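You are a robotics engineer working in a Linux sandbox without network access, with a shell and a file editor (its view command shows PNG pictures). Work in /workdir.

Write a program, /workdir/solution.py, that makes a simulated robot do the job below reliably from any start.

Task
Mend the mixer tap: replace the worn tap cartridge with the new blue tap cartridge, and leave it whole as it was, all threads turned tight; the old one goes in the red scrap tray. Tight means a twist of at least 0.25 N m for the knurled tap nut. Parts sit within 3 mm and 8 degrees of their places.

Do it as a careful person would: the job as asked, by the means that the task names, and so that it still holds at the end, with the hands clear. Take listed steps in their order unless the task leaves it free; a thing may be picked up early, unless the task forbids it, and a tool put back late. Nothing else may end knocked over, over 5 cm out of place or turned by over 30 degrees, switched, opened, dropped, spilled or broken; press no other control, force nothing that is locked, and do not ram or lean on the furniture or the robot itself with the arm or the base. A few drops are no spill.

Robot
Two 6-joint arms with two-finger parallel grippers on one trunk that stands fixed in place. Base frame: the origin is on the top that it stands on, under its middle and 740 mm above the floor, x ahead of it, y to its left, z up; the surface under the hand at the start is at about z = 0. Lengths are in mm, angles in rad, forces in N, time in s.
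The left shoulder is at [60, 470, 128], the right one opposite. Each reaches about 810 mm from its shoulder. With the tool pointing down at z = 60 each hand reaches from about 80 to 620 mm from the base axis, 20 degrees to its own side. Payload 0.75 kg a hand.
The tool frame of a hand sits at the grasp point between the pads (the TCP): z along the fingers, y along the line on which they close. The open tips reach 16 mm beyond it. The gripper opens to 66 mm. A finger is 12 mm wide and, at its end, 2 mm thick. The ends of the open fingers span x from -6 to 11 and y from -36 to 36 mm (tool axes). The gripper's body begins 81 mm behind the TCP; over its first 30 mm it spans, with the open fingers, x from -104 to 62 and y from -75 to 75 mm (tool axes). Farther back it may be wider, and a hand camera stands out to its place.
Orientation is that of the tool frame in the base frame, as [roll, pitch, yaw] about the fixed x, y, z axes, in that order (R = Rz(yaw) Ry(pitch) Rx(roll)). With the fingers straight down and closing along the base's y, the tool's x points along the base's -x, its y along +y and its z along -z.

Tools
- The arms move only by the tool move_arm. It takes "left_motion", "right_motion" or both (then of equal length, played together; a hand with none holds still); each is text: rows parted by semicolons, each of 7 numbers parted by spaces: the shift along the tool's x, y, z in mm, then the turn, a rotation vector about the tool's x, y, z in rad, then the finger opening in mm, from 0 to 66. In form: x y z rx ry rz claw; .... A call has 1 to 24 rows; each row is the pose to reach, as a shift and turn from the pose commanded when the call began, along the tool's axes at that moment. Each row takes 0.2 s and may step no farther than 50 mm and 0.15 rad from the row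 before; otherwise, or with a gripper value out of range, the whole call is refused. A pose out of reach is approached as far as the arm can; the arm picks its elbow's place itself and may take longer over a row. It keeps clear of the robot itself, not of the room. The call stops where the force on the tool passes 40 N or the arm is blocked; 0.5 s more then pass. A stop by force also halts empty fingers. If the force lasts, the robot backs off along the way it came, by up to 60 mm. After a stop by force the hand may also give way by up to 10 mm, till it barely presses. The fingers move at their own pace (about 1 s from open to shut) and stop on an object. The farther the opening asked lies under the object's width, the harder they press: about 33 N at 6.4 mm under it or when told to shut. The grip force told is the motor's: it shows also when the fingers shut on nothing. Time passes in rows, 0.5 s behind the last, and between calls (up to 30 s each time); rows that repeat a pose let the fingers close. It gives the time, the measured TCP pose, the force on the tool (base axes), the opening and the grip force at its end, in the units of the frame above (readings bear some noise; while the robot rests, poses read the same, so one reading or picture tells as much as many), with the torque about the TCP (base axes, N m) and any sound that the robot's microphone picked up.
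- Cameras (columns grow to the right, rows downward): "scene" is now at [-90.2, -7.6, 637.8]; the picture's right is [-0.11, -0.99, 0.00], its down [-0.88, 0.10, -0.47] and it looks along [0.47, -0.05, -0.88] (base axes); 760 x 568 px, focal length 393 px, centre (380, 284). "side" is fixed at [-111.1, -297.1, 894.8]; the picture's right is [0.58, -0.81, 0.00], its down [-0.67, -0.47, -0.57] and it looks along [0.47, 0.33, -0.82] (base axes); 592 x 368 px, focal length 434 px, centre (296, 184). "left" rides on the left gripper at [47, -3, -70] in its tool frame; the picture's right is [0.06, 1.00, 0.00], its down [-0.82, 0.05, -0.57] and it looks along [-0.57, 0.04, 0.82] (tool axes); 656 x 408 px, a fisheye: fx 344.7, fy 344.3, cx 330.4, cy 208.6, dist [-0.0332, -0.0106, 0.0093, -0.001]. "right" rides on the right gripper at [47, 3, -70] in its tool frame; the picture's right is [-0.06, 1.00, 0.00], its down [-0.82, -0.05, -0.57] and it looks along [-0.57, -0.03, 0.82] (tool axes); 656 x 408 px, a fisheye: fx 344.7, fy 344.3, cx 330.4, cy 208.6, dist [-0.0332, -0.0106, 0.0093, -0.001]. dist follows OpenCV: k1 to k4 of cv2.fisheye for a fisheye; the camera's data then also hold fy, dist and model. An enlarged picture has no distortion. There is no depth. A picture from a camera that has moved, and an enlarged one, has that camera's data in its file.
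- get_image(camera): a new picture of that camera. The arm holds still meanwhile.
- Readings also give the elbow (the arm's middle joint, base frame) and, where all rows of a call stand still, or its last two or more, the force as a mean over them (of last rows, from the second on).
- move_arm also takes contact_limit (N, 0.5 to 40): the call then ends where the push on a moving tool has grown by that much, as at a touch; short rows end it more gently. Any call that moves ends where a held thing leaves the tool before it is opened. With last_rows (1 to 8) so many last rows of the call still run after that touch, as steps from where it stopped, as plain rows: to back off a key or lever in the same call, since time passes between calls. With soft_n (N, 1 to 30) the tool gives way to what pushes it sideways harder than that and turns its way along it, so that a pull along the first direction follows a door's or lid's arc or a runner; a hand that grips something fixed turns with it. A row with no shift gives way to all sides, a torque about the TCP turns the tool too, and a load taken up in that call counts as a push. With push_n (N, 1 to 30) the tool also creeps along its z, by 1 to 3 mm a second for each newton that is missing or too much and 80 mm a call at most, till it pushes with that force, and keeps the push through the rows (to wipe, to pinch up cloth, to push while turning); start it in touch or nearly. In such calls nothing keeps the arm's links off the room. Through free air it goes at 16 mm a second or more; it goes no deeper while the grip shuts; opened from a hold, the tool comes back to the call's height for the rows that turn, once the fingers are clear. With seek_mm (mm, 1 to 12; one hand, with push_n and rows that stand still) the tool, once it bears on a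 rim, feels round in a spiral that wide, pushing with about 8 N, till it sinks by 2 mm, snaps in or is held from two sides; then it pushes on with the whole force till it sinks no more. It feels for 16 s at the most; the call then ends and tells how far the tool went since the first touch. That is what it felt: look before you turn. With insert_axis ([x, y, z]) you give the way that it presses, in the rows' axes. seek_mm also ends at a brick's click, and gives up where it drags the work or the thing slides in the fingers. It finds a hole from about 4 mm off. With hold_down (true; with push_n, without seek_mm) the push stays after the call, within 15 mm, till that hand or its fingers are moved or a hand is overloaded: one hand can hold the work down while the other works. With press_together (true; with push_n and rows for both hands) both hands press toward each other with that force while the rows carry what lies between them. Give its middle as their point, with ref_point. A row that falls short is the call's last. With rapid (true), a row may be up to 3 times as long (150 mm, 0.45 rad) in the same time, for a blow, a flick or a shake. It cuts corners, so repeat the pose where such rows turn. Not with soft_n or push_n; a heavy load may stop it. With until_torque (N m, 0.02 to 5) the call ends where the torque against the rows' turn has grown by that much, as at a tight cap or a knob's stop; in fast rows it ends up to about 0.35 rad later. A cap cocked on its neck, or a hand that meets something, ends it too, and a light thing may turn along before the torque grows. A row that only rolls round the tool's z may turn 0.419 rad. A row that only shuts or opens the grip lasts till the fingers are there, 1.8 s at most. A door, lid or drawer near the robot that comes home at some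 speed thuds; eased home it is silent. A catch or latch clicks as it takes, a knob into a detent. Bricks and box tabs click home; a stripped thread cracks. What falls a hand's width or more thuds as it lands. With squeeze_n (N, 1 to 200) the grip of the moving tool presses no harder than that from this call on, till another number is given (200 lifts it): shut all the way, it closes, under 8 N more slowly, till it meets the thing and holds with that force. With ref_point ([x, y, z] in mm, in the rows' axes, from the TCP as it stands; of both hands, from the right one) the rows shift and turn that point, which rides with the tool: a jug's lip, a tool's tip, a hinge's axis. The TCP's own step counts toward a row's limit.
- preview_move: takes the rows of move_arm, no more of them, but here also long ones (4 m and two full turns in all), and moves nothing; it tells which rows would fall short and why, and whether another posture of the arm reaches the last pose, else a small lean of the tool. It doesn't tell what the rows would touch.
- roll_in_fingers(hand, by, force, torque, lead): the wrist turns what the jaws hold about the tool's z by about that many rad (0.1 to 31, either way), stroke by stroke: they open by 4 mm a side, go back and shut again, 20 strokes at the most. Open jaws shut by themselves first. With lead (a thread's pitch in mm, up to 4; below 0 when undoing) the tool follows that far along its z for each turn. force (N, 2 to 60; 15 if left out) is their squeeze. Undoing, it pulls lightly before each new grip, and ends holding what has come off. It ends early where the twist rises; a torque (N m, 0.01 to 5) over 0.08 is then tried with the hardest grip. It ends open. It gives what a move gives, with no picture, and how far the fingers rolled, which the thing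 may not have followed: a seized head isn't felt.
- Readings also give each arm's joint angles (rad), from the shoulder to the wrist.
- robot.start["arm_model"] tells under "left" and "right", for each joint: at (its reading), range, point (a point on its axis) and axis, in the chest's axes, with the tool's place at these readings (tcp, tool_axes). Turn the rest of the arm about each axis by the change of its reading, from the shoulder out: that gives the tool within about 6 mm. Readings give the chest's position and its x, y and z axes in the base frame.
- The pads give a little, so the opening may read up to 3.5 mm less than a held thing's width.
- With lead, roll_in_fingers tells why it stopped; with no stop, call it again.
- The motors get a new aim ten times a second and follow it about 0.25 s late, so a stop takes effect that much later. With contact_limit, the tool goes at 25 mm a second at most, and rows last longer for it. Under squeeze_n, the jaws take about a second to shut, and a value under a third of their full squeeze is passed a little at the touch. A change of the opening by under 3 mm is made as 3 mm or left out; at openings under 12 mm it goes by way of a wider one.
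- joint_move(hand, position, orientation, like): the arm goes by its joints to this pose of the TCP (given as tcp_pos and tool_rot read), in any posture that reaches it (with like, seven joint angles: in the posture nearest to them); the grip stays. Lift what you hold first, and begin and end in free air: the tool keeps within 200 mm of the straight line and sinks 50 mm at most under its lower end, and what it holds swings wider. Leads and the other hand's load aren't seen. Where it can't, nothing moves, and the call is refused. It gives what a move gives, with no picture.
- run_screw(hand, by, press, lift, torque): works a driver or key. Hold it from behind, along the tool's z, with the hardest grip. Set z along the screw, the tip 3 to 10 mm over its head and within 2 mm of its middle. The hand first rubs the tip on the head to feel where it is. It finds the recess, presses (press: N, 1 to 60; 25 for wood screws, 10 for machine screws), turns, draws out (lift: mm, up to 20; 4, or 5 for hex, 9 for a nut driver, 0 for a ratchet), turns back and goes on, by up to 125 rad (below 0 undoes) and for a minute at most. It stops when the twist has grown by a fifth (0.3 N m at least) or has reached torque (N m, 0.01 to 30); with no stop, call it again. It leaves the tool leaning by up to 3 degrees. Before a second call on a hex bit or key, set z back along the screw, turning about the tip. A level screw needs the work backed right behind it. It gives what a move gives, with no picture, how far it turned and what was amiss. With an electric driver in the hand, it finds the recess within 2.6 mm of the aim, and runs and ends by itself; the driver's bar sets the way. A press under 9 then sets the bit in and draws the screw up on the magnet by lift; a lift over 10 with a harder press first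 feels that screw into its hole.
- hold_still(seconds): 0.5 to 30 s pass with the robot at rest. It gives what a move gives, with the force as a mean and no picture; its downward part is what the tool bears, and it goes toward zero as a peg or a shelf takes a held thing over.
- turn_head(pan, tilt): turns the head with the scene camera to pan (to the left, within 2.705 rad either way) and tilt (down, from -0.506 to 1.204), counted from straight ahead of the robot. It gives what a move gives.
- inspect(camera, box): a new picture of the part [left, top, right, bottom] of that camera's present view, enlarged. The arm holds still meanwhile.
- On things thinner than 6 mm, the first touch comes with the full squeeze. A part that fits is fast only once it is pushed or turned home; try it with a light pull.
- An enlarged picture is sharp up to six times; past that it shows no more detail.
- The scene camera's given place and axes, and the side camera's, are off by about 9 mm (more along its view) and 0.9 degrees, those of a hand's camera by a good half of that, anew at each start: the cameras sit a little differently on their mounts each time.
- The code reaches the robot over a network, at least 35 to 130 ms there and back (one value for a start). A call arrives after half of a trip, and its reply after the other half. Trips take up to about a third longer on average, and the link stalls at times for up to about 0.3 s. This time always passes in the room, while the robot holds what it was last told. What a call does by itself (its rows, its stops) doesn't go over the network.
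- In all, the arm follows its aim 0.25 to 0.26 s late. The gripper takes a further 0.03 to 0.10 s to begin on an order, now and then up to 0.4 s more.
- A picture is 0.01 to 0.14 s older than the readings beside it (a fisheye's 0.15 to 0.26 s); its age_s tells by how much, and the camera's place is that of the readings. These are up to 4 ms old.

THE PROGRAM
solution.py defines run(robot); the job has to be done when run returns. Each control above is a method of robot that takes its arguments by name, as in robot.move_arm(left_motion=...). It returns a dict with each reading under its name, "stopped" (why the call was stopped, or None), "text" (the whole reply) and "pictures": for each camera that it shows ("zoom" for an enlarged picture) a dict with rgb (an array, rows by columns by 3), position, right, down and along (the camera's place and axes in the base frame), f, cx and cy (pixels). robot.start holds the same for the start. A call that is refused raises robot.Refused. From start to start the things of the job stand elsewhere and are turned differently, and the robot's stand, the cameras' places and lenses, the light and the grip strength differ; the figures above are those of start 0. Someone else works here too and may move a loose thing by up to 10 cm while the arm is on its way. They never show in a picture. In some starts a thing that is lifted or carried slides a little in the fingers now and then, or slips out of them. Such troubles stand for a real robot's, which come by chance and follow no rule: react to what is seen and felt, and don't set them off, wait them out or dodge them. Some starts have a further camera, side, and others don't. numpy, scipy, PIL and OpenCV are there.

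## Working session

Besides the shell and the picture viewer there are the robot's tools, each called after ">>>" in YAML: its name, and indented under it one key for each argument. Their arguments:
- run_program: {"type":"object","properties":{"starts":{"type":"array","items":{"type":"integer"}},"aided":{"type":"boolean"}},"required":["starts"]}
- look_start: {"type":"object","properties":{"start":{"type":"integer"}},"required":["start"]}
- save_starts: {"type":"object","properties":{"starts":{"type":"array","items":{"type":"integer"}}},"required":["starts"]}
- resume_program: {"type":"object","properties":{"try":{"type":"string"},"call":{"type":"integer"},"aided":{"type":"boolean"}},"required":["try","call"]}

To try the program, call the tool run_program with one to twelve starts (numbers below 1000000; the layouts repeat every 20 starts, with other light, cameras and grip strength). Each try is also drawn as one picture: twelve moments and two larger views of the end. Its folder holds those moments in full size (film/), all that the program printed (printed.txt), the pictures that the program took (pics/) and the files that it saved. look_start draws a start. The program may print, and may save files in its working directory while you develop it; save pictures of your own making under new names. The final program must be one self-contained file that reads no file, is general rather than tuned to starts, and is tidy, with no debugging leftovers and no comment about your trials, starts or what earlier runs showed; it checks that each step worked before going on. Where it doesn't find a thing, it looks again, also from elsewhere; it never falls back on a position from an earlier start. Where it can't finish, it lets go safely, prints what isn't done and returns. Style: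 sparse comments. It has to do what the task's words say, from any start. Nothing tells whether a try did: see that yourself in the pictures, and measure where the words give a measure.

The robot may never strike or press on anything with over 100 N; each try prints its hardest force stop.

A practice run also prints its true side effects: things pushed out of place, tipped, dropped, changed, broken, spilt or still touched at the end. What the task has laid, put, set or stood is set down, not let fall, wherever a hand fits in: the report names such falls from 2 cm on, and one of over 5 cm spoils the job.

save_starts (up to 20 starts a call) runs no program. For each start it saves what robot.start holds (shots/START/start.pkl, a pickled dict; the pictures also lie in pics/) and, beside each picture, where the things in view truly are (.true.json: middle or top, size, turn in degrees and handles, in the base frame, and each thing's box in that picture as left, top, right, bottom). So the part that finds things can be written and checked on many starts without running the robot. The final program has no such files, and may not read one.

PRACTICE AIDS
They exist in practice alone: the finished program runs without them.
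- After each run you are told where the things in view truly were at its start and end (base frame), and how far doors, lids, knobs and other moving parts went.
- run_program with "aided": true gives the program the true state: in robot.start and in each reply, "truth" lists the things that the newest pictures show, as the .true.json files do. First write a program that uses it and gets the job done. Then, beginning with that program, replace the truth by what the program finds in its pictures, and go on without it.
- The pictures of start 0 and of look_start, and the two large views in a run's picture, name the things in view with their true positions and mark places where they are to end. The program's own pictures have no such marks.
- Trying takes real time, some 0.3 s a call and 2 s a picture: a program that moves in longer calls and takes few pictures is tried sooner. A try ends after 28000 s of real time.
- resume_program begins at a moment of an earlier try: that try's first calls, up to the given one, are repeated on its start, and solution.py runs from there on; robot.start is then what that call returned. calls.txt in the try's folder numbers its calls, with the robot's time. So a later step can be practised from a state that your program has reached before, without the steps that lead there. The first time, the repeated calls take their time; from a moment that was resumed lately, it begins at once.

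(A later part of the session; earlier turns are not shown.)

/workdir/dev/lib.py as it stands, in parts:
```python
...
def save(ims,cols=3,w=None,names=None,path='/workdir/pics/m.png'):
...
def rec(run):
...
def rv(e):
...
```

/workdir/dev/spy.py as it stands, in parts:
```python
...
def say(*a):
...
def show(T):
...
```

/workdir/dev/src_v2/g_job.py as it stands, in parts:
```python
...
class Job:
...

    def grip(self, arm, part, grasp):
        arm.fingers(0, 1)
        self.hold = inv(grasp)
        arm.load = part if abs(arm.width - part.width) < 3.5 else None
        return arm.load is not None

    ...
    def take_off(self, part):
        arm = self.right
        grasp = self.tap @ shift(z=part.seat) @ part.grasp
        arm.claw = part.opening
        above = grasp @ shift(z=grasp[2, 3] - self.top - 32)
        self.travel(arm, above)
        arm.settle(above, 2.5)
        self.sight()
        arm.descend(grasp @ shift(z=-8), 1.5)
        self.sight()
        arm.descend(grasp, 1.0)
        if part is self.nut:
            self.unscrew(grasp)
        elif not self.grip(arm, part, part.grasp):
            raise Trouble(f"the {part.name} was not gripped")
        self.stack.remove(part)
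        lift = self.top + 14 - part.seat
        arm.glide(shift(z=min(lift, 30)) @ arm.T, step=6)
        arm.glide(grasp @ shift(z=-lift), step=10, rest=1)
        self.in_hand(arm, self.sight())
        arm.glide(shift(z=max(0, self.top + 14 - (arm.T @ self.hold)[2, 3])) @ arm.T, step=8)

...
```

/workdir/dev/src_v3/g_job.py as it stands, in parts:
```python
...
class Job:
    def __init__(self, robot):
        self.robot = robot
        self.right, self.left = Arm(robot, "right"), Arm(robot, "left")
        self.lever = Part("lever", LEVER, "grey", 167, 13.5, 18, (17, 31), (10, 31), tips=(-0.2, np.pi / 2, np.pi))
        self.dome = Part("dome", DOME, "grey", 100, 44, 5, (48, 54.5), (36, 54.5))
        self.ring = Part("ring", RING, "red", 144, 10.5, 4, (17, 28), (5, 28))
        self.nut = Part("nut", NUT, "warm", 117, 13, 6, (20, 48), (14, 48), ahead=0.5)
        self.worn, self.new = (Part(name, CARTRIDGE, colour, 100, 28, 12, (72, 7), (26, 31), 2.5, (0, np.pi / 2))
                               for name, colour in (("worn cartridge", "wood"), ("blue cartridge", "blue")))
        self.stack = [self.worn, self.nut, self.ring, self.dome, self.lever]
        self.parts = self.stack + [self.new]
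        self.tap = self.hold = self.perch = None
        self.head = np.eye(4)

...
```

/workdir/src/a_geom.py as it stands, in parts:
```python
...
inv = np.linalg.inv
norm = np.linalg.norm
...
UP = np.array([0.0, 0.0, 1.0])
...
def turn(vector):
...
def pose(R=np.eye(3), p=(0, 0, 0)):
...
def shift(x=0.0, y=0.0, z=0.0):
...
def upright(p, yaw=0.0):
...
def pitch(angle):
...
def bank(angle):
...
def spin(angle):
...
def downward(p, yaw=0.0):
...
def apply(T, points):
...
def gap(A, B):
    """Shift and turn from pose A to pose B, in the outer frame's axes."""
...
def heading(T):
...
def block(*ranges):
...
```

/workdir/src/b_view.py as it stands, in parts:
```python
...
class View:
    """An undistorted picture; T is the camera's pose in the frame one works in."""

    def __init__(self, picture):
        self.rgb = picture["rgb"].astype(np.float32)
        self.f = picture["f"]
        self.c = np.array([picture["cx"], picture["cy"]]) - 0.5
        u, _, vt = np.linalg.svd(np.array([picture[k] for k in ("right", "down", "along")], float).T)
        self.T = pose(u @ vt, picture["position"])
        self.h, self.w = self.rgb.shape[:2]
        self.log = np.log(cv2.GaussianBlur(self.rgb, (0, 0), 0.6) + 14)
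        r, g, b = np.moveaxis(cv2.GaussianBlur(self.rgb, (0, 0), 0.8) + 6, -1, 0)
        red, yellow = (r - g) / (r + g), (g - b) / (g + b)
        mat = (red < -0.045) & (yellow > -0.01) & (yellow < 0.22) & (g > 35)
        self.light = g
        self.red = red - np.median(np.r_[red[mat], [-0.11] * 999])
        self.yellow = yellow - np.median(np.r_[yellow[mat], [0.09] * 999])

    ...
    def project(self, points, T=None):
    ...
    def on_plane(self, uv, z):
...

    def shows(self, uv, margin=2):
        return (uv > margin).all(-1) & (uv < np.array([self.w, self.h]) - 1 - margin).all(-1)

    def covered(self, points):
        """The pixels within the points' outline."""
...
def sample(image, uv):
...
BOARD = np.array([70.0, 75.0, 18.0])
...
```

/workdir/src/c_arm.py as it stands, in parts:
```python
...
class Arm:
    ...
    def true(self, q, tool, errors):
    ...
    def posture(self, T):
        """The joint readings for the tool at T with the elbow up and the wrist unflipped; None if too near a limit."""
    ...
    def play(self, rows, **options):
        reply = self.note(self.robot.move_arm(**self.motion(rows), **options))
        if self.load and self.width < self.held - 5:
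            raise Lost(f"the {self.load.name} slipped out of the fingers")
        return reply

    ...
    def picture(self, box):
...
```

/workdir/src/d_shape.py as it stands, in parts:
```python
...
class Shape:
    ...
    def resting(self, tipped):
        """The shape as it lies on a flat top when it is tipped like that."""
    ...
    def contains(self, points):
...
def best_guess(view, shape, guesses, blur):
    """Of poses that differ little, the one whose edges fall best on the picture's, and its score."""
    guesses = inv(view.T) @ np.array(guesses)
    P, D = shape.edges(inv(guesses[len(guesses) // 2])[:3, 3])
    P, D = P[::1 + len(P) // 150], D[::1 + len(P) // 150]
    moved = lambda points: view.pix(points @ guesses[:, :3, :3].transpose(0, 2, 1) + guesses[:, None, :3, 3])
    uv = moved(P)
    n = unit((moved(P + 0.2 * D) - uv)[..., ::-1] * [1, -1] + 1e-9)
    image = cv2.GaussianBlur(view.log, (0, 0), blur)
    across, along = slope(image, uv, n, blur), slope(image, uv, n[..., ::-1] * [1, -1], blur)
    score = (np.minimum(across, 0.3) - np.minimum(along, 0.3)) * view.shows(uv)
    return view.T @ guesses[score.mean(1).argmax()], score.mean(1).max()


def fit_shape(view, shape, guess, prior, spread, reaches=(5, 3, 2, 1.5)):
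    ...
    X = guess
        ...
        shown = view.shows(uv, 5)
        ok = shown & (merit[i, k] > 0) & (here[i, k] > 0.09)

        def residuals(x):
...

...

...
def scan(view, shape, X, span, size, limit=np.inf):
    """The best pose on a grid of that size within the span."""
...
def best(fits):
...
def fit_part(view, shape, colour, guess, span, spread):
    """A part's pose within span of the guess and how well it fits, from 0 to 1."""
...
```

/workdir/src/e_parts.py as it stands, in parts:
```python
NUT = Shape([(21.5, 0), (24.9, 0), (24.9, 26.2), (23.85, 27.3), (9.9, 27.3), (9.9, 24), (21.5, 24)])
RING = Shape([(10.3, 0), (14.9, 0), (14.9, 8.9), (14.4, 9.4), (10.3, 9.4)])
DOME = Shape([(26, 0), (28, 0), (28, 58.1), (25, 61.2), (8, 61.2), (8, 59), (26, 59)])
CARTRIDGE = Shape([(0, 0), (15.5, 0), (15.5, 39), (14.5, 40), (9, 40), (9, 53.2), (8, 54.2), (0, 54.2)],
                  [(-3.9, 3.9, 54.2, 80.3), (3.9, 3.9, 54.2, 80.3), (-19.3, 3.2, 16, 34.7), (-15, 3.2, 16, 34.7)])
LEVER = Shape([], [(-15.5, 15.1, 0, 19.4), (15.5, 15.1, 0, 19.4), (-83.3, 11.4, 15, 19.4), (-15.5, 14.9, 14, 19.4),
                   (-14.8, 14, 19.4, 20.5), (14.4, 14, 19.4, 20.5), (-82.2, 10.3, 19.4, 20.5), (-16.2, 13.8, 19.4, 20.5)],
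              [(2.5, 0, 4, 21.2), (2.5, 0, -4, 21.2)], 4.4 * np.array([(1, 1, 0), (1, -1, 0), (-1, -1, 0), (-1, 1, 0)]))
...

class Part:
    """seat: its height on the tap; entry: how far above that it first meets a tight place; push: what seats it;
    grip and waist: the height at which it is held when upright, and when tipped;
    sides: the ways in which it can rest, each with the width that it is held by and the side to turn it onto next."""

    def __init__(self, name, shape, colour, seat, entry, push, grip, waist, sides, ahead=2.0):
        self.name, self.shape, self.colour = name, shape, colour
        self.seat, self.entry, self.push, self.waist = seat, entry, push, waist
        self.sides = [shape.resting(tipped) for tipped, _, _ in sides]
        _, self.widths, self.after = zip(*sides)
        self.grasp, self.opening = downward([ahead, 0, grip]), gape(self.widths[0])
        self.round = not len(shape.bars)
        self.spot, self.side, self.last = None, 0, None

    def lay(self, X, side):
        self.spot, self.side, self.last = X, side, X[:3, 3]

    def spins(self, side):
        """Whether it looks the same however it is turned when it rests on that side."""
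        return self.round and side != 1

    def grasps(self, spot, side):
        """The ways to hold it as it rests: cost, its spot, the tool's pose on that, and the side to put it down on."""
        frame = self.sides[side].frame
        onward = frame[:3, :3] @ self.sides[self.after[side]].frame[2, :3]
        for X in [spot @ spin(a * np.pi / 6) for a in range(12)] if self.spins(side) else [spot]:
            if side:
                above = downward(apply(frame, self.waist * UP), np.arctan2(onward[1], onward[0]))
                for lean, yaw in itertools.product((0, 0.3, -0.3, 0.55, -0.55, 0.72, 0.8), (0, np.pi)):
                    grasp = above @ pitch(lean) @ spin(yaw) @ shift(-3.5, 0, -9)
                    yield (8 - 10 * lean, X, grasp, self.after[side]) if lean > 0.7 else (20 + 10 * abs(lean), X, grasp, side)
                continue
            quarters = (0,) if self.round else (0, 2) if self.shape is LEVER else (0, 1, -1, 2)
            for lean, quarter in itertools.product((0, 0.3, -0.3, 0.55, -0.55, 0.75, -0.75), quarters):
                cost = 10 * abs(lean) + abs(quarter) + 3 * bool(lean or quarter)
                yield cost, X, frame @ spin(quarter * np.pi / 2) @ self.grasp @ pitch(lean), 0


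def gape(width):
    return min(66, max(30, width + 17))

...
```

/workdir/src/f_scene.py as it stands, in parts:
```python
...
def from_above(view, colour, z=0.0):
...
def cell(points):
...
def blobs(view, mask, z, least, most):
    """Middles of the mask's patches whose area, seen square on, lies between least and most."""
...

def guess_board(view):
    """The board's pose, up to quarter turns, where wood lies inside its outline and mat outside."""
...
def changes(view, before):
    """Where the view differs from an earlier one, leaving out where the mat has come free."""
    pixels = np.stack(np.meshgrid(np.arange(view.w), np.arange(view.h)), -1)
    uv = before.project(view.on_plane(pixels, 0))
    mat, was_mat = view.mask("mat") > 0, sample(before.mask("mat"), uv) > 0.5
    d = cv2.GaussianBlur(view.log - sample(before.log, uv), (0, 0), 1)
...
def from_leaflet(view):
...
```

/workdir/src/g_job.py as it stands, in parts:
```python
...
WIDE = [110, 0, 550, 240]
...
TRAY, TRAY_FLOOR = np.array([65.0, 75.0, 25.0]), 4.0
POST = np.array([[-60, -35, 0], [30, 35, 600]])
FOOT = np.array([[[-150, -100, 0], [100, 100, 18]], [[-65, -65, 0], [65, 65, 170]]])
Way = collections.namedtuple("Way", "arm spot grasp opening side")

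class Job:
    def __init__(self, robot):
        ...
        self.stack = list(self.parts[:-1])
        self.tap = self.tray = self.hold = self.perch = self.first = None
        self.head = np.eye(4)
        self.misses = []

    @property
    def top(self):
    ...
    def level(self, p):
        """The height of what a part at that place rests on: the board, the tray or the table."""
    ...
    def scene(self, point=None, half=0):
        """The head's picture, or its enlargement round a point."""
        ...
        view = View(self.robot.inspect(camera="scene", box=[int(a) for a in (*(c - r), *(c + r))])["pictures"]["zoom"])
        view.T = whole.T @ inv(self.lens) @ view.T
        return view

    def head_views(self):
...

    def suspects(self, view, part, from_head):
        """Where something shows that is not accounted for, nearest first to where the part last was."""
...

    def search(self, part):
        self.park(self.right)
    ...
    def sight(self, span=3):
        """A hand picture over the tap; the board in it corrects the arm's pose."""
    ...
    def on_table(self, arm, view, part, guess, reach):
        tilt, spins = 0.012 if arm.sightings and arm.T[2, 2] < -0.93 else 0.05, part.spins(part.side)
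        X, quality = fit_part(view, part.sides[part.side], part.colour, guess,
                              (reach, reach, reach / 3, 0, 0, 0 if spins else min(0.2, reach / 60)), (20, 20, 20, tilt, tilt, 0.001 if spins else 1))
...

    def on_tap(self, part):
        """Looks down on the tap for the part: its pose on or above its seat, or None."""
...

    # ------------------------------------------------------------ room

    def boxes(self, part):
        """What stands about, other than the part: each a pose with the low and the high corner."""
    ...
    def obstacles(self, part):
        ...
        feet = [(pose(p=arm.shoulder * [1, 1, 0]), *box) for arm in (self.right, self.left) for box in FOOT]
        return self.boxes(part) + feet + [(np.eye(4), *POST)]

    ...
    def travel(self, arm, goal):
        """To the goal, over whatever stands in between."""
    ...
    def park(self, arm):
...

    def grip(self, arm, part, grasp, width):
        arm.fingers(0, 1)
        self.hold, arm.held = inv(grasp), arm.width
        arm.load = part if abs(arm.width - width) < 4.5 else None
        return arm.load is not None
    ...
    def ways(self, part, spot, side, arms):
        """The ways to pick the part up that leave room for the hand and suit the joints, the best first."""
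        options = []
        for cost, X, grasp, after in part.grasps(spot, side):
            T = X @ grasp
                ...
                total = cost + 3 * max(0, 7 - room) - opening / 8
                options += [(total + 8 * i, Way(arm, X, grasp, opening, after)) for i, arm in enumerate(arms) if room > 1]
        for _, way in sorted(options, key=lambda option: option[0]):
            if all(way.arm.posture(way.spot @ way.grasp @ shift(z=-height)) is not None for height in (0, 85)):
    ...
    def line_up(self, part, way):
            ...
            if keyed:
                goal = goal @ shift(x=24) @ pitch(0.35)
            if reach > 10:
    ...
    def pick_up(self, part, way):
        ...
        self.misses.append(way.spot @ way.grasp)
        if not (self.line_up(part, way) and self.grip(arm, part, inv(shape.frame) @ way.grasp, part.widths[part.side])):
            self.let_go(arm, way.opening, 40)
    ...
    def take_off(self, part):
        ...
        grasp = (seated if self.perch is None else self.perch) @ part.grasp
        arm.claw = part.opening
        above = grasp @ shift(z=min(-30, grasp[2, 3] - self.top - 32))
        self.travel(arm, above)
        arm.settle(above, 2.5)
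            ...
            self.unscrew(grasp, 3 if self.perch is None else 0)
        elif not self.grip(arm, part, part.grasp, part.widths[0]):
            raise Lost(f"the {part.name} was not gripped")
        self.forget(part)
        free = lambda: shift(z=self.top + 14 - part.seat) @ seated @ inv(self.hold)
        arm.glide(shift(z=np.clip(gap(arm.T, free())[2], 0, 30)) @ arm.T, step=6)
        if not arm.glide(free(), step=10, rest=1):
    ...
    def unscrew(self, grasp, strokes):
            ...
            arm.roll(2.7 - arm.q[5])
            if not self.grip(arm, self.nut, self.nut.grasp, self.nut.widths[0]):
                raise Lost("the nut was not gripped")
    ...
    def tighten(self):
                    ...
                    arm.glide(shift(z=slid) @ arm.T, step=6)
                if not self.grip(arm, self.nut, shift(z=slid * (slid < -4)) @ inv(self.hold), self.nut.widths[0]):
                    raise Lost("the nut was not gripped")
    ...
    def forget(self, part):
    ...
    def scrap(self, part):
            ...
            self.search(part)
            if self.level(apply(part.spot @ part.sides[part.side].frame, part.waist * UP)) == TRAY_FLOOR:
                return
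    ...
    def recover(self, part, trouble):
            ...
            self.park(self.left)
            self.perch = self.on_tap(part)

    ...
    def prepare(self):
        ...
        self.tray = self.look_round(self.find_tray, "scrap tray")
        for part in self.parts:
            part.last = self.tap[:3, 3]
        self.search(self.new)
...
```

```bash
cd /workdir && cp -r src dev/src_v4 && python - <<'P'
import re
def sub(f,a,b,n=1):
    s=open(f).read(); assert s.count(a)>=1,(f,a); open(f,'w').write(s.replace(a,b) if n==0 else s.replace(a,b,n))
sub('src/g_job.py',"goal = goal @ shift(x=24) @ pitch(0.35)","goal = goal @ shift(x=-20) @ pitch(0.35)")
sub('src/c_arm.py','''        return not re.search(rf"row {len(path)}\\b[^;]*body", reply["text"])''','''        return not re.search(rf" {len(path)} \\(row [^;]*body", reply["text"])''')
P
cat dev/u8.py | head -40; for s in 3 4 9 10; do echo == $s; W=170 dev/odd.sh 018_start$s | grep -v "^ search" | tail -8; done
```

```text
exec(open('/workdir/dev/lib.py').read())
def show(T): return "[%.1f %.1f %.1f | %.1f %.1f %.1f]" % (*T[:3, 3], *np.degrees([T[0, 2], T[1, 2], np.arctan2(T[1, 0], T[0, 0])]))
say=print
for s in (0,5):
    st,T=shot(s)
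    class Rb:
        start=st
        def get_image(s,**k): return st
    J=Job(Rb()); J.tap=upright(np.array(T['chrome dome']['centre'])*[1,1,0]); J.tray=J.tap@shift(-30,330); v=J.scene(); J.leaflet=from_leaflet(v); J.bare=from_above(v,'mat')>.5
    t=T['blue tap cartridge']; J.new.lay(upright(np.array(t['centre'],float)*[1,1,0],np.radians(t['yaw']+90)),0)
    t=time.time()
    for p in J.stack[::-1]:
        J.hold=inv(p.grasp); J.stack.remove(p)
        X=J.free_spot(p,0,(J.right,J.left) if p is J.worn else (J.right,)); p.lay(X,0)
    print(time.time()-t)
    J.worn.spot=None
    for p in J.parts[1:]:
        for side in range(1,len(p.sides)):
          keep=p.spot; p.lay(J.tap@upright([-60,150,0],1.),side); print('==',p.name,side); t=time.time()
          for _ in range(5):
            w=next(J.ways(p,p.spot,p.side,(J.right,J.left)),None)
            if w is None: print('none'); break
            print('  ',w.arm.side,p.side,'->',w.side,show(w.spot@w.grasp))
            if not p.side: break
            J.hold=inv(inv(p.sides[p.side].frame)@w.grasp)
            try: X=J.free_spot(p,w.side,(w.arm,w.arm if w.side else J.right))
            except Trouble as e: print(e); break
            p.lay(X,w.side)
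          p.lay(keep,0); print('  t',round(time.time()-t,1))
== 3
 SEATED dome [-5.9 1.8 -2.6 | -0.4 -0.2 -0.0] 0.28 TRUE c=-17 -2 164 foot=122 yaw=0 tilt=29
 ! RECOVER dome the dome is out of reach [26.0 -351.5 297.7 | -0.1 1.0 -179.8]
 SEATED dome [-3.4 -2.4 -9.4 | 0.4 0.1 -0.0] 0.27 TRUE c=-17 -2 164 foot=122 yaw=0 tilt=29
 ! RECOVER dome the dome is out of reach [27.5 -351.7 300.4 | 0.1 0.6 -179.6]
 SEATED dome [-5.3 4.5 -1.0 | -1.1 -3.4 -0.0] 0.26 TRUE c=-17 -2 164 foot=122 yaw=0 tilt=29
 ! RECOVER dome the dome is out of reach [28.4 -352.0 297.6 | -0.1 0.9 -179.5]
 SEATED dome [-4.0 0.1 -4.1 | -0.4 -0.4 -0.0] 0.28 TRUE c=-17 -2 164 foot=122 yaw=0 tilt=29
 <run_path>.Trouble: the dome is out of reach
== 4
 SEATED lever [1.3 -3.4 -2.3 | 0.1 0.0 -1.5] 0.38 TRUE c=-254 -23 15 foot=-4 yaw=-104 tilt=90
 ! RECOVER lever the lever is out of reach [36.8 -367.3 296.6 | -0.2 0.6 -179.2]
 SEATED lever [1.9 -4.1 -3.2 | -0.1 0.1 -1.3] 0.35 TRUE c=-254 -23 15 foot=-4 yaw=-104 tilt=90
 ! RECOVER lever the lever is out of reach [37.9 -365.4 295.1 | -0.2 0.5 -179.1]
 SEATED lever [3.6 -7.3 -10.3 | -0.5 -0.1 -4.9] 0.34 TRUE c=-254 -23 15 foot=-4 yaw=-104 tilt=90
 ! RECOVER lever the lever is out of reach [38.3 -364.4 298.0 | -0.4 0.6 -179.4]
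 SEATED lever [2.0 -6.7 -3.3 | 0.1 0.1 -3.1] 0.35 TRUE c=-254 -23 15 foot=-4 yaw=-104 tilt=90
 <run_path>.Trouble: the lever is out of reach
== 9
 SEATED blue cartridge [0.4 0.2 7.0 | -1.0 -0.7 -5.5] 0.1 TRUE c=-100 -90 17 foot=-5 yaw=145 tilt=90
 ! RECOVER blue cartridge the blue cartridge is out of reach [13.2 -378.5 296.4 | 0.1 1.1 178.7]
 SEATED blue cartridge [0.1 0.2 -9.6 | -0.5 -0.4 27.1] 0.1 TRUE c=-100 -90 17 foot=-5 yaw=145 tilt=90
 ! RECOVER blue cartridge the blue cartridge is out of reach [12.6 -378.2 299.5 | -0.1 0.4 178.9]
 SEATED blue cartridge [0.5 0.6 -9.6 | -0.9 -0.8 22.4] 0.1 TRUE c=-100 -90 17 foot=-5 yaw=145 tilt=90
 ! RECOVER blue cartridge the blue cartridge is out of reach [13.1 -377.9 298.7 | 0.1 0.6 178.6]
 SEATED blue cartridge [-0.8 0.4 -8.2 | 0.3 -0.9 -4.5] 0.1 TRUE c=-100 -90 17 foot=-5 yaw=145 tilt=90
 <run_path>.Trouble: the blue cartridge is out of reach
== 10
 SEATED lever [-3.3 -6.5 -0.2 | 0.2 0.0 -3.3] 0.43 TRUE c=-90 -32 51 foot=0 yaw=93 tilt=90
 ! RECOVER lever the lever is out of reach [88.7 -294.6 299.7 | 0.1 0.2 -179.7]
 SEATED lever [-1.9 -3.8 1.3 | -0.1 0.1 -1.6] 0.43 TRUE c=-90 -32 51 foot=0 yaw=93 tilt=90
 ! RECOVER lever the lever is out of reach [89.2 -295.0 297.3 | -0.5 0.5 -179.5]
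 SEATED lever [-3.0 -3.5 -0.5 | -0.0 0.1 -1.6] 0.49 TRUE c=-90 -32 51 foot=0 yaw=93 tilt=90
 ! RECOVER lever the lever is out of reach [88.6 -295.8 298.0 | -0.1 0.3 -179.7]
 SEATED lever [-3.2 -3.3 -0.3 | 0.1 -0.1 -1.4] 0.45 TRUE c=-90 -32 51 foot=0 yaw=93 tilt=90
 <run_path>.Trouble: the lever is out of reach
```

```bash
cd /workdir && ls runs/018_start9 runs/018_start9/film | head -40 | tr '\n' ' '; cat dev/mont.py; for s in 3 4 9 10; do grep "DROP" runs/018_start$s/log.txt; done
```

```text
runs/018_start9: calls.txt film film.png log.txt pics printed.txt record.pkl solution.py  runs/018_start9/film: 00_0s.png 01_27s.png 02_48s.png 03_79s.png 04_98s.png 05_136s.png 06_172s.png 07_237s.png 08_289s.png 09_371s.png 10_395s.png 11_430s.png import sys,pickle,cv2,numpy as np
def mont(ims, cols, w=None, names=None):
    out=[]
    for i,im in enumerate(ims):
        if w: im=cv2.resize(im,(w,int(im.shape[0]*w/im.shape[1])),interpolation=cv2.INTER_AREA)
        im=np.ascontiguousarray(im).copy()
        if names: cv2.putText(im,str(names[i]),(4,14),0,0.5,(0,255,255),1)
        out.append(im)
    H=max(i.shape[0] for i in out); W=max(i.shape[1] for i in out)
    out=[np.pad(i,((0,H-i.shape[0]),(0,W-i.shape[1]),(0,0))) for i in out]
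    while len(out)%cols: out.append(np.zeros_like(out[0]))
    return np.vstack([np.hstack(out[i:i+cols]) for i in range(0,len(out),cols)])
if __name__=="__main__":
    L=pickle.load(open(sys.argv[1]+'/log.pkl','rb'))
    cols=int(sys.argv[2]); w=int(sys.argv[3]); tags=sys.argv[4:]
    S=[e for e in L if not tags or e['tag'] in tags]
    cv2.imwrite('/workdir/pics/m.png',mont([e['pic']['rgb'][:,:,::-1] for e in S],cols,w,[e['tag'] for e in S]))
! DROP dome [4.6 2.7 242.3 | -0.0 0.0 179.7] 0.26
! DROP lever [2.8 -1.2 211.3 | 0.0 0.3 179.9] 0.0
! DROP blue cartridge [-34.1 -122.0 143.5 | 0.1 -1.9 126.1] 0.04
! DROP worn cartridge [2.0 -0.9 201.3 | -0.0 -0.1 -179.8] 0.05
! DROP lever [-86.7 -55.9 187.4 | 5.4 -2.8 178.3] 0.03
```

```bash
cd /workdir && cat > dev/w1.py <<'P'
exec(open('/workdir/dev/lib.py').read())
ims=[];names=[]
for s in (3,4,9,10):
    R=rec(f'018_start{s}')
    sc=[e for e in R[1:] if e['name']=='get_image']
    e=sc[-3]; v=rv(e)
    tap=e['tap']; c=v.project(apply(tap,[-80,-20,50])); r=130
    im=v.rgb[max(0,int(c[1]-r)):int(c[1]+r),max(0,int(c[0]-r)):int(c[0]+r)]
    ims.append(cv2.resize(im,(520,520),interpolation=cv2.INTER_CUBIC)); names.append(f'{s} {e["n"]}')
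save(ims,2,None,names)
P
python dev/w1.py
```

```text
(no output)
```

View /workdir/pics/m.png

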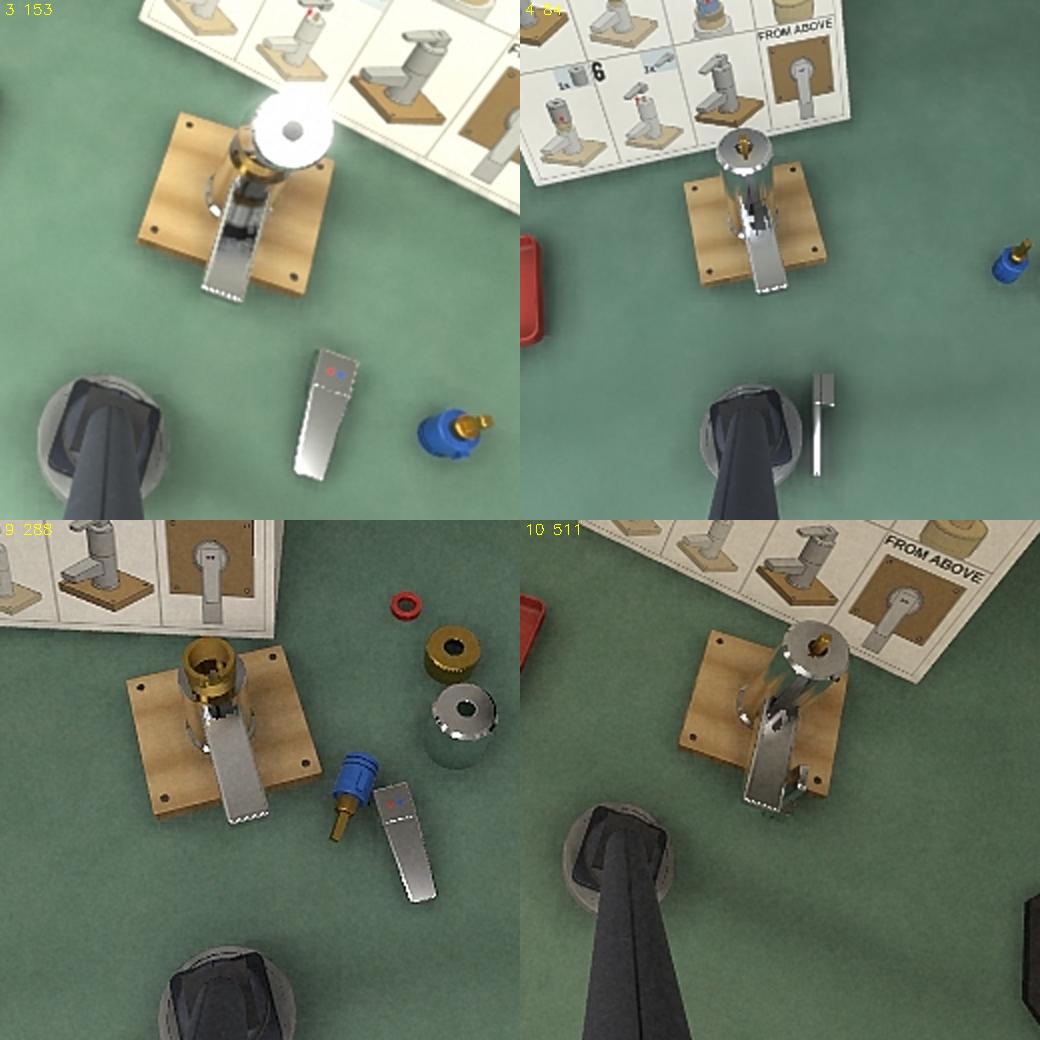

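```bash
cd /workdir && for s in 4 9 10; do echo == $s; W=215 dev/odd.sh 018_start$s | awk '/DROP (lever|blue)/{f=1} f' | head -12; done
```

```text
== 4
 ! DROP lever [2.8 -1.2 211.3 | 0.0 0.3 179.9] 0.0
 ! RECOVER lever the lever slipped out of the fingers [0.3 -2.1 209.5 | -0.2 -0.1 -179.8]
 SEATED lever [0.9 -6.7 -9.3 | -0.0 -0.1 -3.5] 0.36 TRUE c=-254 -23 15 foot=-4 yaw=-104 tilt=90
 search lever [0.45 -61.97 20. ] 0:0.38 0:0.24 0:0.26 1:0.35 1:0.44 1:0.47 2:0.28 2:0.42 2:0.30 3:0.51 3:0.54 3:0.17 4:0.47 4:0.44 4:0.20 [-26.5 -25.6 0.0 | 0.0 0.0 165.4] TRUE c=-4 -66 15 foot=-4 yaw=-104 tilt=90
 search lever [239.62 206.62 20. ] 0:0.00 0:0.00 0:0.00 1:0.00 1:0.00 1:0.00 2:0.00 2:0.00 2:0.00 3:0.00 3:0.00 3:0.00 4:0.00 4:0.00 4:0.00 [187.8 228.5 4.0 | 0.0 0.0 -179.4] TRUE c=-4 -66 15 foot=-4 yaw=-104 tilt=90
 search lever [179.72 207.01 20. ] 0:0.00 0:0.00 0:0.00 1:0.00 1:0.00 1:0.00 2:0.00 2:0.00 2:0.00 3:0.00 3:0.00 3:0.00 4:0.00 4:0.00 4:0.00 [158.5 228.7 4.0 | 0.0 0.0 179.8] TRUE c=-4 -66 15 foot=-4 yaw=-104 tilt=90
 search lever [291.33 225.31 20. ] 0:0.00 0:0.00 0:0.00 1:0.00 1:0.00 1:0.00 2:0.00 2:0.00 2:0.00 3:0.00 3:0.00 3:0.00 4:0.00 4:0.00 4:0.00 [309.2 227.6 4.0 | 0.0 0.0 -1.2] TRUE c=-4 -66 15 foot=-4 yaw=-104 tilt=90
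 ! RECOVER lever the lever is out of reach [34.9 -369.5 298.7 | -0.3 0.5 -179.1]
 SEATED lever [3.9 -7.2 -10.2 | -0.3 0.0 -5.3] 0.34 TRUE c=-254 -23 15 foot=-4 yaw=-104 tilt=90
 search lever [0.66 -61.95 20. ] 0:0.39 0:0.27 0:0.32 1:0.35 1:0.43 1:0.47 2:0.26 2:0.43 2:0.21 3:0.53 3:0.58 3:0.04 4:0.47 4:0.40 4:0.20 [-29.4 -24.9 0.0 | 0.0 0.0 165.4] TRUE c=-4 -66 15 foot=-4 yaw=-104 tilt=90
 search lever [184.48 206.8 20. ] 0:0.00 0:0.00 0:0.00 1:0.00 1:0.00 1:0.00 2:0.00 2:0.00 2:0.00 3:0.00 3:0.00 3:0.00 4:0.00 4:0.00 4:0.00 [160.5 230.0 4.0 | 0.0 0.0 179.7] TRUE c=-4 -66 15 foot=-4 yaw=-104 tilt=90
 search lever [240.91 206.57 20. ] 0:0.00 0:0.00 0:0.00 1:0.00 1:0.00 1:0.00 2:0.00 2:0.00 2:0.00 3:0.00 3:0.00 3:0.00 4:0.00 4:0.00 4:0.00 [191.2 226.6 4.0 | 0.0 0.0 -179.3] TRUE c=-4 -66 15 foot=-4 yaw=-104 tilt=90
== 9
 ! DROP blue cartridge [-34.1 -122.0 143.5 | 0.1 -1.9 126.1] 0.04
 ! RECOVER blue cartridge the blue cartridge slipped out of the fingers [-40.7 -120.5 150.0 | -0.3 0.8 126.9]
 search blue cartridge [245.53 -146.1 20. ] 0:0.00 0:0.00 0:0.00 1:0.00 1:0.00 1:0.00 [234.4 -124.7 0.0 | 0.0 0.0 -80.2] TRUE c=159 -121 17 foot=-5 yaw=145 tilt=90
 search blue cartridge [240.74 -189.2 20. ] 0:0.00 0:0.00 0:0.00 1:0.00 1:0.00 1:0.00 [223.9 -199.7 0.0 | 0.0 0.0 105.0] TRUE c=159 -121 17 foot=-5 yaw=145 tilt=90
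 search blue cartridge [177.79 -134.67 20. ] 0:0.23 0:0.22 0:0.26 1:0.55 1:0.40 1:0.29 [193.6 -145.7 0.0 | 0.0 0.0 146.5] TRUE c=159 -121 17 foot=-5 yaw=145 tilt=90
 search blue cartridge [152.99 -139.08 20. ] 0:0.19 0:0.25 0:0.21 1:0.55 1:0.00 1:0.53 [193.4 -145.8 0.0 | 0.0 0.0 146.3] TRUE c=159 -121 17 foot=-5 yaw=145 tilt=90
 ! RECOVER blue cartridge the blue cartridge is out of reach [11.8 -378.7 300.1 | 0.0 1.2 178.8]
 SEATED blue cartridge [-8.2 0.4 -3.2 | 0.5 0.4 8.7] 0.1 TRUE c=-100 -90 17 foot=-5 yaw=145 tilt=90
 search blue cartridge [177.74 -134.73 20. ] 0:0.24 0:0.24 0:0.23 1:0.51 1:0.29 1:0.29 [194.2 -144.6 0.0 | 0.0 0.0 146.8] TRUE c=159 -121 17 foot=-5 yaw=145 tilt=90
 search blue cartridge [153.27 -139.01 20. ] 0:0.23 0:0.21 0:0.22 1:0.56 1:0.00 1:0.57 [194.1 -145.1 0.0 | 0.0 0.0 146.0] TRUE c=159 -121 17 foot=-5 yaw=145 tilt=90
 search blue cartridge [245.87 -143.86 20. ] 0:0.00 0:0.00 0:0.00 1:0.00 1:0.00 1:0.00 [237.8 -124.2 0.0 | 0.0 0.0 -68.8] TRUE c=159 -121 17 foot=-5 yaw=145 tilt=90
 ! RECOVER blue cartridge the blue cartridge is out of reach [12.1 -377.4 297.6 | -0.3 0.6 178.4]
== 10
 ! DROP lever [-86.7 -55.9 187.4 | 5.4 -2.8 178.3] 0.03
 #416 t=511.8 r 16 [-84.12 30.88 -135.08 0.02 0.1 0.03 0. ] p=[113.1, -157.8, 193.6] w=0.0 heard: thud
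 ! RECOVER lever the lever slipped out of the fingers [-88.6 -55.1 191.6 | 3.8 -1.9 178.0]
 search lever [95.28 -156.63 20. ] 0:0.24 0:0.00 0:0.24 1:0.00 1:0.32 1:0.19 2:0.26 2:0.21 2:0.16 3:0.18 3:0.32 3:0.00 4:0.30 4:0.20 4:0.14 [103.9 -160.7 0.0 | 0.0 0.0 91.7] TRUE c=105 -145 51 foot=0 yaw=93 tilt=90
 search lever [131.2 -152. 20. ] 0:-0.20 0:0.00 0:-0.06 1:0.31 1:0.14 1:0.00 2:0.16 2:0.29 2:0.33 3:0.20 3:0.39 3:0.00 4:0.22 4:0.36 4:0.08 [168.1 -159.1 18.0 | 0.0 0.0 -0.2] TRUE c=105 -145 51 foot=0 yaw=93 tilt=90
 search lever [189.93 -157.94 20. ] 0:0.37 0:0.26 0:0.15 1:0.27 1:0.28 1:0.27 2:0.00 2:0.00 2:0.22 3:0.00 3:0.30 3:0.19 4:0.00 4:0.38 4:0.25 [128.2 -156.0 18.0 | 0.0 0.0 178.5] TRUE c=105 -145 51 foot=0 yaw=93 tilt=9
 search lever [114.85 -291.73 20. ] 0:0.00 0:0.00 0:0.00 1:0.00 1:0.00 1:0.00 2:0.00 2:0.00 2:0.00 3:0.00 3:0.00 3:0.00 4:0.00 4:0.00 4:0.00 [92.3 -355.5 0.0 | 0.0 0.0 -133.0] TRUE c=105 -145 51 foot=0 yaw=93 tilt=90
 search lever [190.54 138.15 20. ] 0:0.00 0:0.00 0:0.00 1:0.00 1:0.00 1:0.00 2:0.00 2:0.00 2:0.00 3:0.00 3:0.00 3:0.00 4:0.00 4:0.00 4:0.00 [144.5 157.8 4.0 | 0.0 0.0 180.0] TRUE c=105 -145 51 foot=0 yaw=93 tilt=90
 search lever [133.87 -162.05 20. ] 0:0.11 0:0.00 0:-0.20 1:0.17 1:-0.04 1:-0.07 2:0.08 2:0.10 2:0.29 3:0.33 3:0.12 3:-0.20 4:0.26 4:0.16 4:-0.20 [172.9 -158.0 18.0 | 0.0 0.0 0.4] TRUE c=105 -145 51 foot=0 yaw=93 til
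 search lever [126.34 -68.6 20. ] 0:0.28 0:-0.20 0:0.00 1:0.00 1:-0.20 1:0.00 2:0.28 2:0.06 2:0.19 3:0.07 3:0.28 3:0.00 4:0.05 4:0.00 4:-0.20 [142.9 -123.5 18.0 | 0.0 0.0 91.7] TRUE c=105 -145 51 foot=0 yaw=93 tilt=9
 search lever [114.78 -289.93 20. ] 0:0.00 0:0.00 0:0.00 1:0.00 1:0.00 1:0.00 2:0.00 2:0.00 2:0.00 3:0.00 3:0.00 3:0.00 4:0.00 4:0.00 4:0.00 [130.5 -283.9 0.0 | 0.0 0.0 59.4] TRUE c=105 -145 51 foot=0 yaw=93 tilt=90
 search lever [6.86 -30.62 20. ] 0:0.36 0:0.30 0:0.17 1:0.30 1:0.33 1:0.37 2:0.45 2:0.44 2:0.25 3:0.46 3:0.18 3:0.37 4:0.46 4:0.40 4:0.43 [11.2 3.5 0.0 | 0.0 0.0 21.5] TRUE c=105 -145 51 foot=0 yaw=93 tilt=90
```

```bash
cd /workdir && python - <<'P'
def sub(f,a,b):
    s=open(f).read(); assert s.count(a)==1,(f,a,s.count(a)); open(f,'w').write(s.replace(a,b))
def cut(f,a,b,new):
    s=open(f).read(); i=s.index(a); j=s.index(b,i) if b else len(s); open(f,'w').write(s[:i]+new+s[j:])
# views carry a mask of where the part can be
sub('src/b_view.py','''        self.light = g
''','''        self.light, self.fresh = g, np.ones_like(g)
''')
sub('src/b_view.py','''    """An undistorted picture; T is the camera's pose in the frame one works in."""''','''    """An undistorted picture. T: the camera's pose; fresh: the pixels where a missing part may show."""''')
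sub('src/b_view.py','''    def shows(self, uv, margin=2):''','''    def within(self, other):
        """For each pixel, where the other view shows the same point of the table."""
        return other.project(self.on_plane(np.stack(np.meshgrid(np.arange(self.w), np.arange(self.h)), -1), 0))

    def shows(self, uv, margin=2):''')
sub('src/d_shape.py','''np.minimum(along, 0.3)) * view.shows(uv)''','''np.minimum(along, 0.3)) * view.shows(uv) * sample(view.fresh, uv)''')
sub('src/d_shape.py','''(here[i, k] > 0.09)
''','''(here[i, k] > 0.09) & (sample(view.fresh, uv[None])[0] > 0.5)
''')
sub('src/f_scene.py','''    pixels = np.stack(np.meshgrid(np.arange(view.w), np.arange(view.h)), -1)
    uv = before.project(view.on_plane(pixels, 0))
''','''    uv = view.within(before)
''')
sub('src/c_arm.py','self.width < self.held - 5:','self.width < max(2, self.held - 5):')
cut('src/e_parts.py','class Part:',None,'''class Part:
    """seat: its height on the tap; entry: how far above that it first meets a tight place; push: what seats it;
    grip: the point by which it is held when upright; waists: the same when tipped, the best first;
    sides: the ways in which it can rest, each with the side to turn it onto next."""

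    def __init__(self, name, shape, colour, seat, entry, push, grip, waists, sides):
        self.name, self.shape, self.colour = name, shape, colour
        self.seat, self.entry, self.push, self.waists = seat, entry, push, waists
        self.sides, self.after = [shape.resting(tipped) for tipped, _ in sides], [after for _, after in sides]
        self.grasp = downward(grip)
        self.opening = gape(self.width(self.grasp))
        self.round = not len(shape.bars)
        self.spot, self.side, self.last = None, 0, None

    def lay(self, X, side):
        self.spot, self.side, self.last = X, side, X[:3, 3]

    def spins(self, side):
        """Whether it looks the same however it is turned when it rests on that side."""
        return self.round and side != 1

    def width(self, grasp):
        """The opening at which the fingers hold it with the tool at that pose on it."""
        pads = block((0, 7, 3), (-33, 33, 133), (-8, 15, 7))
        return 2 * abs(pads[self.shape.contains(apply(grasp, pads)), 1]).max(initial=0) - 1

    def grasps(self, side):
        """The ways to hold it as it rests: cost, the tool's pose on its spot, and the side to put it down on."""
        frame = self.sides[side].frame
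        if not side:
            quarters = (0,) if self.round else (0, 2) if self.shape is LEVER else (0, 1, -1, 2)
            for lean, quarter in itertools.product((0, 0.3, -0.3, 0.55, -0.55, 0.75, -0.75), quarters):
                cost = 10 * abs(lean) + abs(quarter) + 3 * bool(lean or quarter)
                yield cost, frame @ spin(quarter * np.pi / 2) @ self.grasp @ pitch(lean), 0
            return
        onward = frame[:3, :3] @ self.sides[self.after[side]].frame[2, :3]
        for rank, waist in enumerate(self.waists):
            above = downward(apply(frame, waist), np.arctan2(onward[1], onward[0]))
            for lean, yaw in itertools.product((0, 0.3, -0.3, 0.55, -0.55, 0.72, 0.8, -0.8), (0, np.pi)):
                grasp = above @ pitch(lean) @ spin(yaw) @ shift(-3.5, 0, -9)
                if lean > 0.7 and not rank:
                    yield 8 - 10 * lean, grasp, self.after[side]
                else:
                    yield 20 + 10 * abs(lean) + 3 * rank, grasp, side


def gape(width):
    return min(66, max(30, width + 17))


def parts():
    """The tap's parts from the bottom up, and the new cartridge."""
    axial = lambda *heights: [z * UP for z in heights]
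    two = [(np.eye(4), 0), (pitch(np.pi / 2), 0)]
    three = two + [(pitch(np.pi), 1)]
    five = [(pitch(-0.2), 0)] + three[1:] + [(bank(side * np.pi / 2) @ spin(side * 0.054), 1) for side in (-1, 1)]
    worn, new = (Part(name, CARTRIDGE, colour, 100, 28, 12, (2.5, 0, 72), axial(26, 8, 47, 68), two)
                 for name, colour in (("worn cartridge", "wood"), ("blue cartridge", "blue")))
    nut = Part("nut", NUT, "warm", 117, 13, 6, (0.5, 0, 20), axial(14), three)
    ring = Part("ring", RING, "red", 144, 10.5, 4, (2, 0, 17), axial(5), two)
    dome = Part("dome", DOME, "grey", 100, 44, 5, (2, 0, 48), axial(33, 12, 52), three)
    lever = Part("lever", LEVER, "grey", 167, 13.5, 18, (2, 0, 17), [(0, 0, 10), (-40, 0, 17.5), (-68, 0, 17.5)], five)
    return worn, nut, ring, dome, lever, new


''')
G='src/g_job.py'
sub(G,'''POST = np.array([[-60, -35, 0], [30, 35, 600]])''','''POST = np.array([[[-60, -35, 0], [30, 35, 600]], [[-48, -48, 0], [48, 48, 20]]])''')
sub(G,'''"arm spot grasp opening side")''','''"arm spot grasp width opening side")''')
sub(G,'''self.hold = self.perch = self.first = None''','''self.hold = self.perch = None''')
sub(G,'''        self.misses = []

    @property''','''        self.before, self.misses = [], []

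    @property''')
sub(G,'''        view.T = whole.T @ inv(self.lens) @ view.T
        return view''','''        view.T = whole.T @ inv(self.lens) @ view.T
        view.fresh = sample(whole.fresh, view.within(whole))
        return view''')
cut(G,'    def suspects(','    def search(','''    def suspects(self, view, part, before=None):
        """Where something shows that is not accounted for, nearest first to where the part last was."""
        board, tray, *others = (view.covered(apply(X, block(*zip(low - 2, high + 2, (2, 2, 2))))) for X, low, high in self.boxes(part))
        plain = view.mask("mat") + board * view.mask("wood") + tray * view.mask("red") > 0
        fresh = (~plain if before is None else changes(view, before)) & ~np.any(others, 0)
        own = view.mask("brass" if part.colour in ("warm", "wood") else part.colour) > 0
        view.fresh = cv2.dilate(cleaned(fresh, 2), np.ones((7, 7) if view is self.overview else (25, 25))).astype(np.float32)
        places = []
        for mask in (own & fresh & ~plain, fresh):
            for place in blobs(view, cleaned(mask, 3), 20, 120, 7500):
                likely = before is not None or place[0] > 0 and norm(place) > 90 and sample(self.leaflet, cell(place)[None, None]) > 0
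                if likely and norm(place - self.tap[:3, 3]) < 600 and all(norm(place - p) > 20 for p in places):
                    places.append(place)
        return sorted(places, key=lambda p: norm(p - part.last))[:5]

    def examine(self, view, part, place, rests, tilt):
        """How the part fits best near that place on each of its sides: quality, spot and side. rests: heights and slants to try."""
        found = []
        for side, shape in enumerate(part.sides):
            centre, guesses = (shape.points.min(0) + shape.points.max(0)) / 2, []
            for height, slant in rests:
                seen = pose(turn(slant), view.on_plane(view.project(place), height + centre[2]))
                for yaw in [heading(self.tap)] if part.spins(side) else np.arange(0, 2 * np.pi, np.pi / 12):
                    guesses.append(scan(view, shape, seen @ spin(yaw) @ shift(*-centre), (21, 21, 0, 0, 0, 0), 3.5))
            for guess, _ in sorted(guesses, key=lambda g: -g[1])[:3]:
                span = (4, 4, 0, 0, 0, 0 if part.spins(side) else 0.15)
                X, quality = fit_part(view, shape, part.colour, guess, span, (20, 20, 1, tilt, tilt, 1 if span[5] else 0.001))
                doubt = 0.1 * sum(norm(apply(X, centre) - T[:3, 3]) < 30 for T in self.misses)
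                if guess[2, 2] > 0.999:
                    X = upright([*X[:2, 3], self.level(apply(X, centre))], heading(X))
                    doubt += 0.2 * (abs(X[2, 3] - guess[2, 3]) > 5)
                found.append((quality - min(doubt, 0.2) - 0.4 * (tilt - 0.02), X, side))
        say("search", part.name, place, tilt, " ".join(f"{max(f[0] for f in found if f[2] == k):.2f}" for k in range(len(part.sides))), show(max(found, key=lambda f: f[0])[1]), self.robot.true(part))
        return found

    def poses(self, view, part, place, tilt):
        """Fits of the part near that place: lying level, or else leaning on the board's edge."""
        levels = {self.level(place + d) for d in block((-15, 15, 2), (-15, 15, 2), (0, 0, 1))}
        found = self.examine(view, part, place, [(level, 0 * UP) for level in levels], tilt)
        p = apply(inv(self.tap), place)[:2]
        k = np.argmax(abs(p) - BOARD[:2])
        if abs(abs(p[k]) - BOARD[k]) < 35 and max(fit[0] for fit in found) < 0.58:
            edge = np.cross(UP, np.sign(p[k]) * self.tap[:3, k])
            found += self.examine(view, part, place, [(BOARD[2] / 2, angle * edge) for angle in (0.22, 0.45)], 0.15)
        return found

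    def sightings(self, part):
        """Fits of the part at all that may be it, as seen by the head and then by the hands."""
        for view, before in zip(self.head_views(), self.before):
            self.bare, self.leaflet = from_above(view, "mat") > 0.5, from_leaflet(view)
            places = self.suspects(view, part, before)
            for place in places:
                yield self.poses(self.scene(place, 80), part, place, 0.02)
            for place in self.suspects(view, part) if part is self.new else ():
                if all(norm(place - p) > 20 for p in places):
                    yield self.poses(self.scene(place, 80), part, place, 0.02)
        for arm, x, y in ((self.right, -60, -110), (self.right, -60, 90), (self.right, -190, -130), (self.left, -90, 200)):
            above = self.tap @ downward([x, y, 260])
            if arm.posture(above) is not None:
                self.travel(arm, above)
                view = arm.picture(WIDE)
                self.park(arm)
                for place in self.suspects(view, part):
                    yield self.poses(view, part, place, 0.04)

''')
sub(G,'''        tilt, spins = 0.012 if arm.sightings and arm.T[2, 2] < -0.93 else 0.05, part.spins(part.side)
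''','''        spins = part.spins(part.side)
        tilt = 0.1 if guess[2, 2] < 0.99 else 0.012 if arm.sightings and arm.T[2, 2] < -0.93 else 0.05
''')
cut(G,'    def on_tap(','    # ------------------------------------------------------------ room','''    def on_tap(self, part, leans=()):
        """Looks down on the tap for the part: its pose on or above its seat, perhaps with one of the leans, or None."""
        self.travel(self.right, self.tap @ downward([0, 0, max(self.top + 35, self.right.T[2, 3] - 30)]))
        view, yaw, shape = self.sight(), 0.0 if part.round else 1.0, part.shape
        fit = lambda guess, reach, tilt: fit_part(view, shape, part.colour, guess, (reach, reach, 4, 0, 0, yaw * reach / 20),
                                                  (20, 20, 20, tilt, tilt, yaw + 0.001))
        X, quality = fit(self.tap @ shift(z=part.seat), 3, 0.01)
        if quality < 0.6:
            raised = [self.tap @ shift(z=part.seat + height) for height in np.arange(4, part.entry + 24, 8)]
            cocked = [scan(view, shape, T @ pose(p=shape.middle) @ spin(a) @ pitch(lean) @ spin(-a) @ pose(p=-shape.middle), (21, 21, 0, 0, 0, 0), 3.5)
                      for T in raised for lean in leans for a in np.arange(8) * np.pi / 4]
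            raised += [T for T, _ in sorted(cocked, key=lambda guess: -guess[1])[:6]]
            X, quality = best([(X, quality + 0.1)] + [fit(T, 7, 0.1) for T in raised])
        say("   SEATED", part.name, show(inv(self.tap @ shift(z=part.seat)) @ X), round(quality, 2), self.robot.true(part, self.tap))
        return X if quality - 0.1 * sum(norm(gap(X, T)[:3]) < 8 for T in self.misses) > 0.53 else None

''')
sub(G,'''feet + [(np.eye(4), *POST)]''','''feet + [(np.eye(4), *box) for box in POST]''')
cut(G,'        options = []\n        for cost, X, grasp','        for _, way in sorted(options','''        options, turns = [], np.arange(-5, 7) * np.pi / 6 if part.spins(side) else [0]
        for cost, grasp, after in part.grasps(side):
            width = part.width(inv(part.sides[side].frame) @ grasp)
            for angle, opening in itertools.product(turns, {gape(width), min(66, width + 10)}):
                X = spot @ spin(angle)
                room = self.room(X @ grasp, opening, part)
                tried = sum(norm(gap(X @ grasp, other) * [1, 1, 1, 60, 60, 60]) < 25 for other in self.misses)
                total = cost + abs(angle) / 2 + 6 * tried + 3 * max(0, 7 - room) + (width - opening) / 8
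                options += [(total + 8 * i, Way(arm, X, grasp, width, opening, after)) for i, arm in enumerate(arms) if room > 1]
''')
sub(G,'''    def grip(self, arm, part, grasp, width):''','''    def grip(self, arm, part, grasp):''')
sub(G,'''abs(arm.width - width) < 4.5 else None''','''abs(arm.width - part.width(grasp)) < 4.5 < arm.width + 2 else None''')
sub(G,'''inv(shape.frame) @ way.grasp, part.widths[part.side])''','''inv(shape.frame) @ way.grasp)''')
sub(G,'''"arm spot grasp width opening side")''','''"arm spot grasp opening side")''')
sub(G,'''Way(arm, X, grasp, width, opening, after)''','''Way(arm, X, grasp, opening, after)''')
sub(G,'''part, part.grasp, part.widths[0]):''','''part, part.grasp):''')
sub(G,'''self.nut.grasp, self.nut.widths[0]):''','''self.nut.grasp):''')
sub(G,'''@ inv(self.hold), self.nut.widths[0]):''','''@ inv(self.hold)):''')
sub(G,'''        arm.claw = part.opening
        above''','''        arm.claw = part.opening
        self.misses += [] if self.perch is None else [self.perch]
        above''')
sub(G,'''        self.forget(part)
        free =''','''        self.forget(part)
        self.misses = []
        free =''')
sub(G,'''part.waist * UP)) == TRAY''','''part.waists[0])) == TRAY''')
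sub(G,'''            self.perch = self.on_tap(part)''','''            self.perch = self.on_tap(part, () if lost else (0.25, 0.5))''')
sub(G,'''        for part in self.parts:
            part.last''','''        self.before = list(self.head_views())
        for part in self.parts:
            part.last''')
sub('src/f_scene.py','''def guess_board(''','''def cleaned(mask, size):
    return cv2.morphologyEx(mask.astype(np.uint8), cv2.MORPH_OPEN, np.ones((size, size)))


def guess_board(''')
P
cat > dev/w2.py <<'P'
exec(open('/workdir/dev/lib.py').read())
for p in parts()[:5]:
    print(p.name,p.width(p.grasp),p.opening)
    for side in range(len(p.sides)):
        print('  ',side,sorted({round(p.width(inv(p.sides[side].frame)@g),1) for c,g,a in p.grasps(side)}))
P
python dev/w2.py
```

```text
worn cartridge 6.0 30
   0 [np.float64(6.0)]
   1 [np.float64(6.0), np.float64(16.0), np.float64(26.0), np.float64(28.0), np.float64(29.0)]
nut 48.0 65.0
   0 [np.float64(48.0)]
   1 [np.float64(48.0)]
   2 [np.float64(48.0)]
ring 28.0 45.0
   0 [np.float64(26.0), np.float64(27.0), np.float64(28.0)]
   1 [np.float64(28.0)]
dome 54.0 66
   0 [np.float64(54.0)]
   1 [np.float64(54.0)]
   2 [np.float64(54.0)]
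lever 29.0 46.0
   0 [np.float64(29.0)]
   1 [np.float64(23.0), np.float64(26.0), np.float64(29.0)]
   2 [np.float64(23.0), np.float64(26.0), np.float64(29.0)]
   3 [np.float64(4.0), np.float64(5.0), np.float64(19.0)]
   4 [np.float64(4.0), np.float64(5.0), np.float64(19.0)]
```

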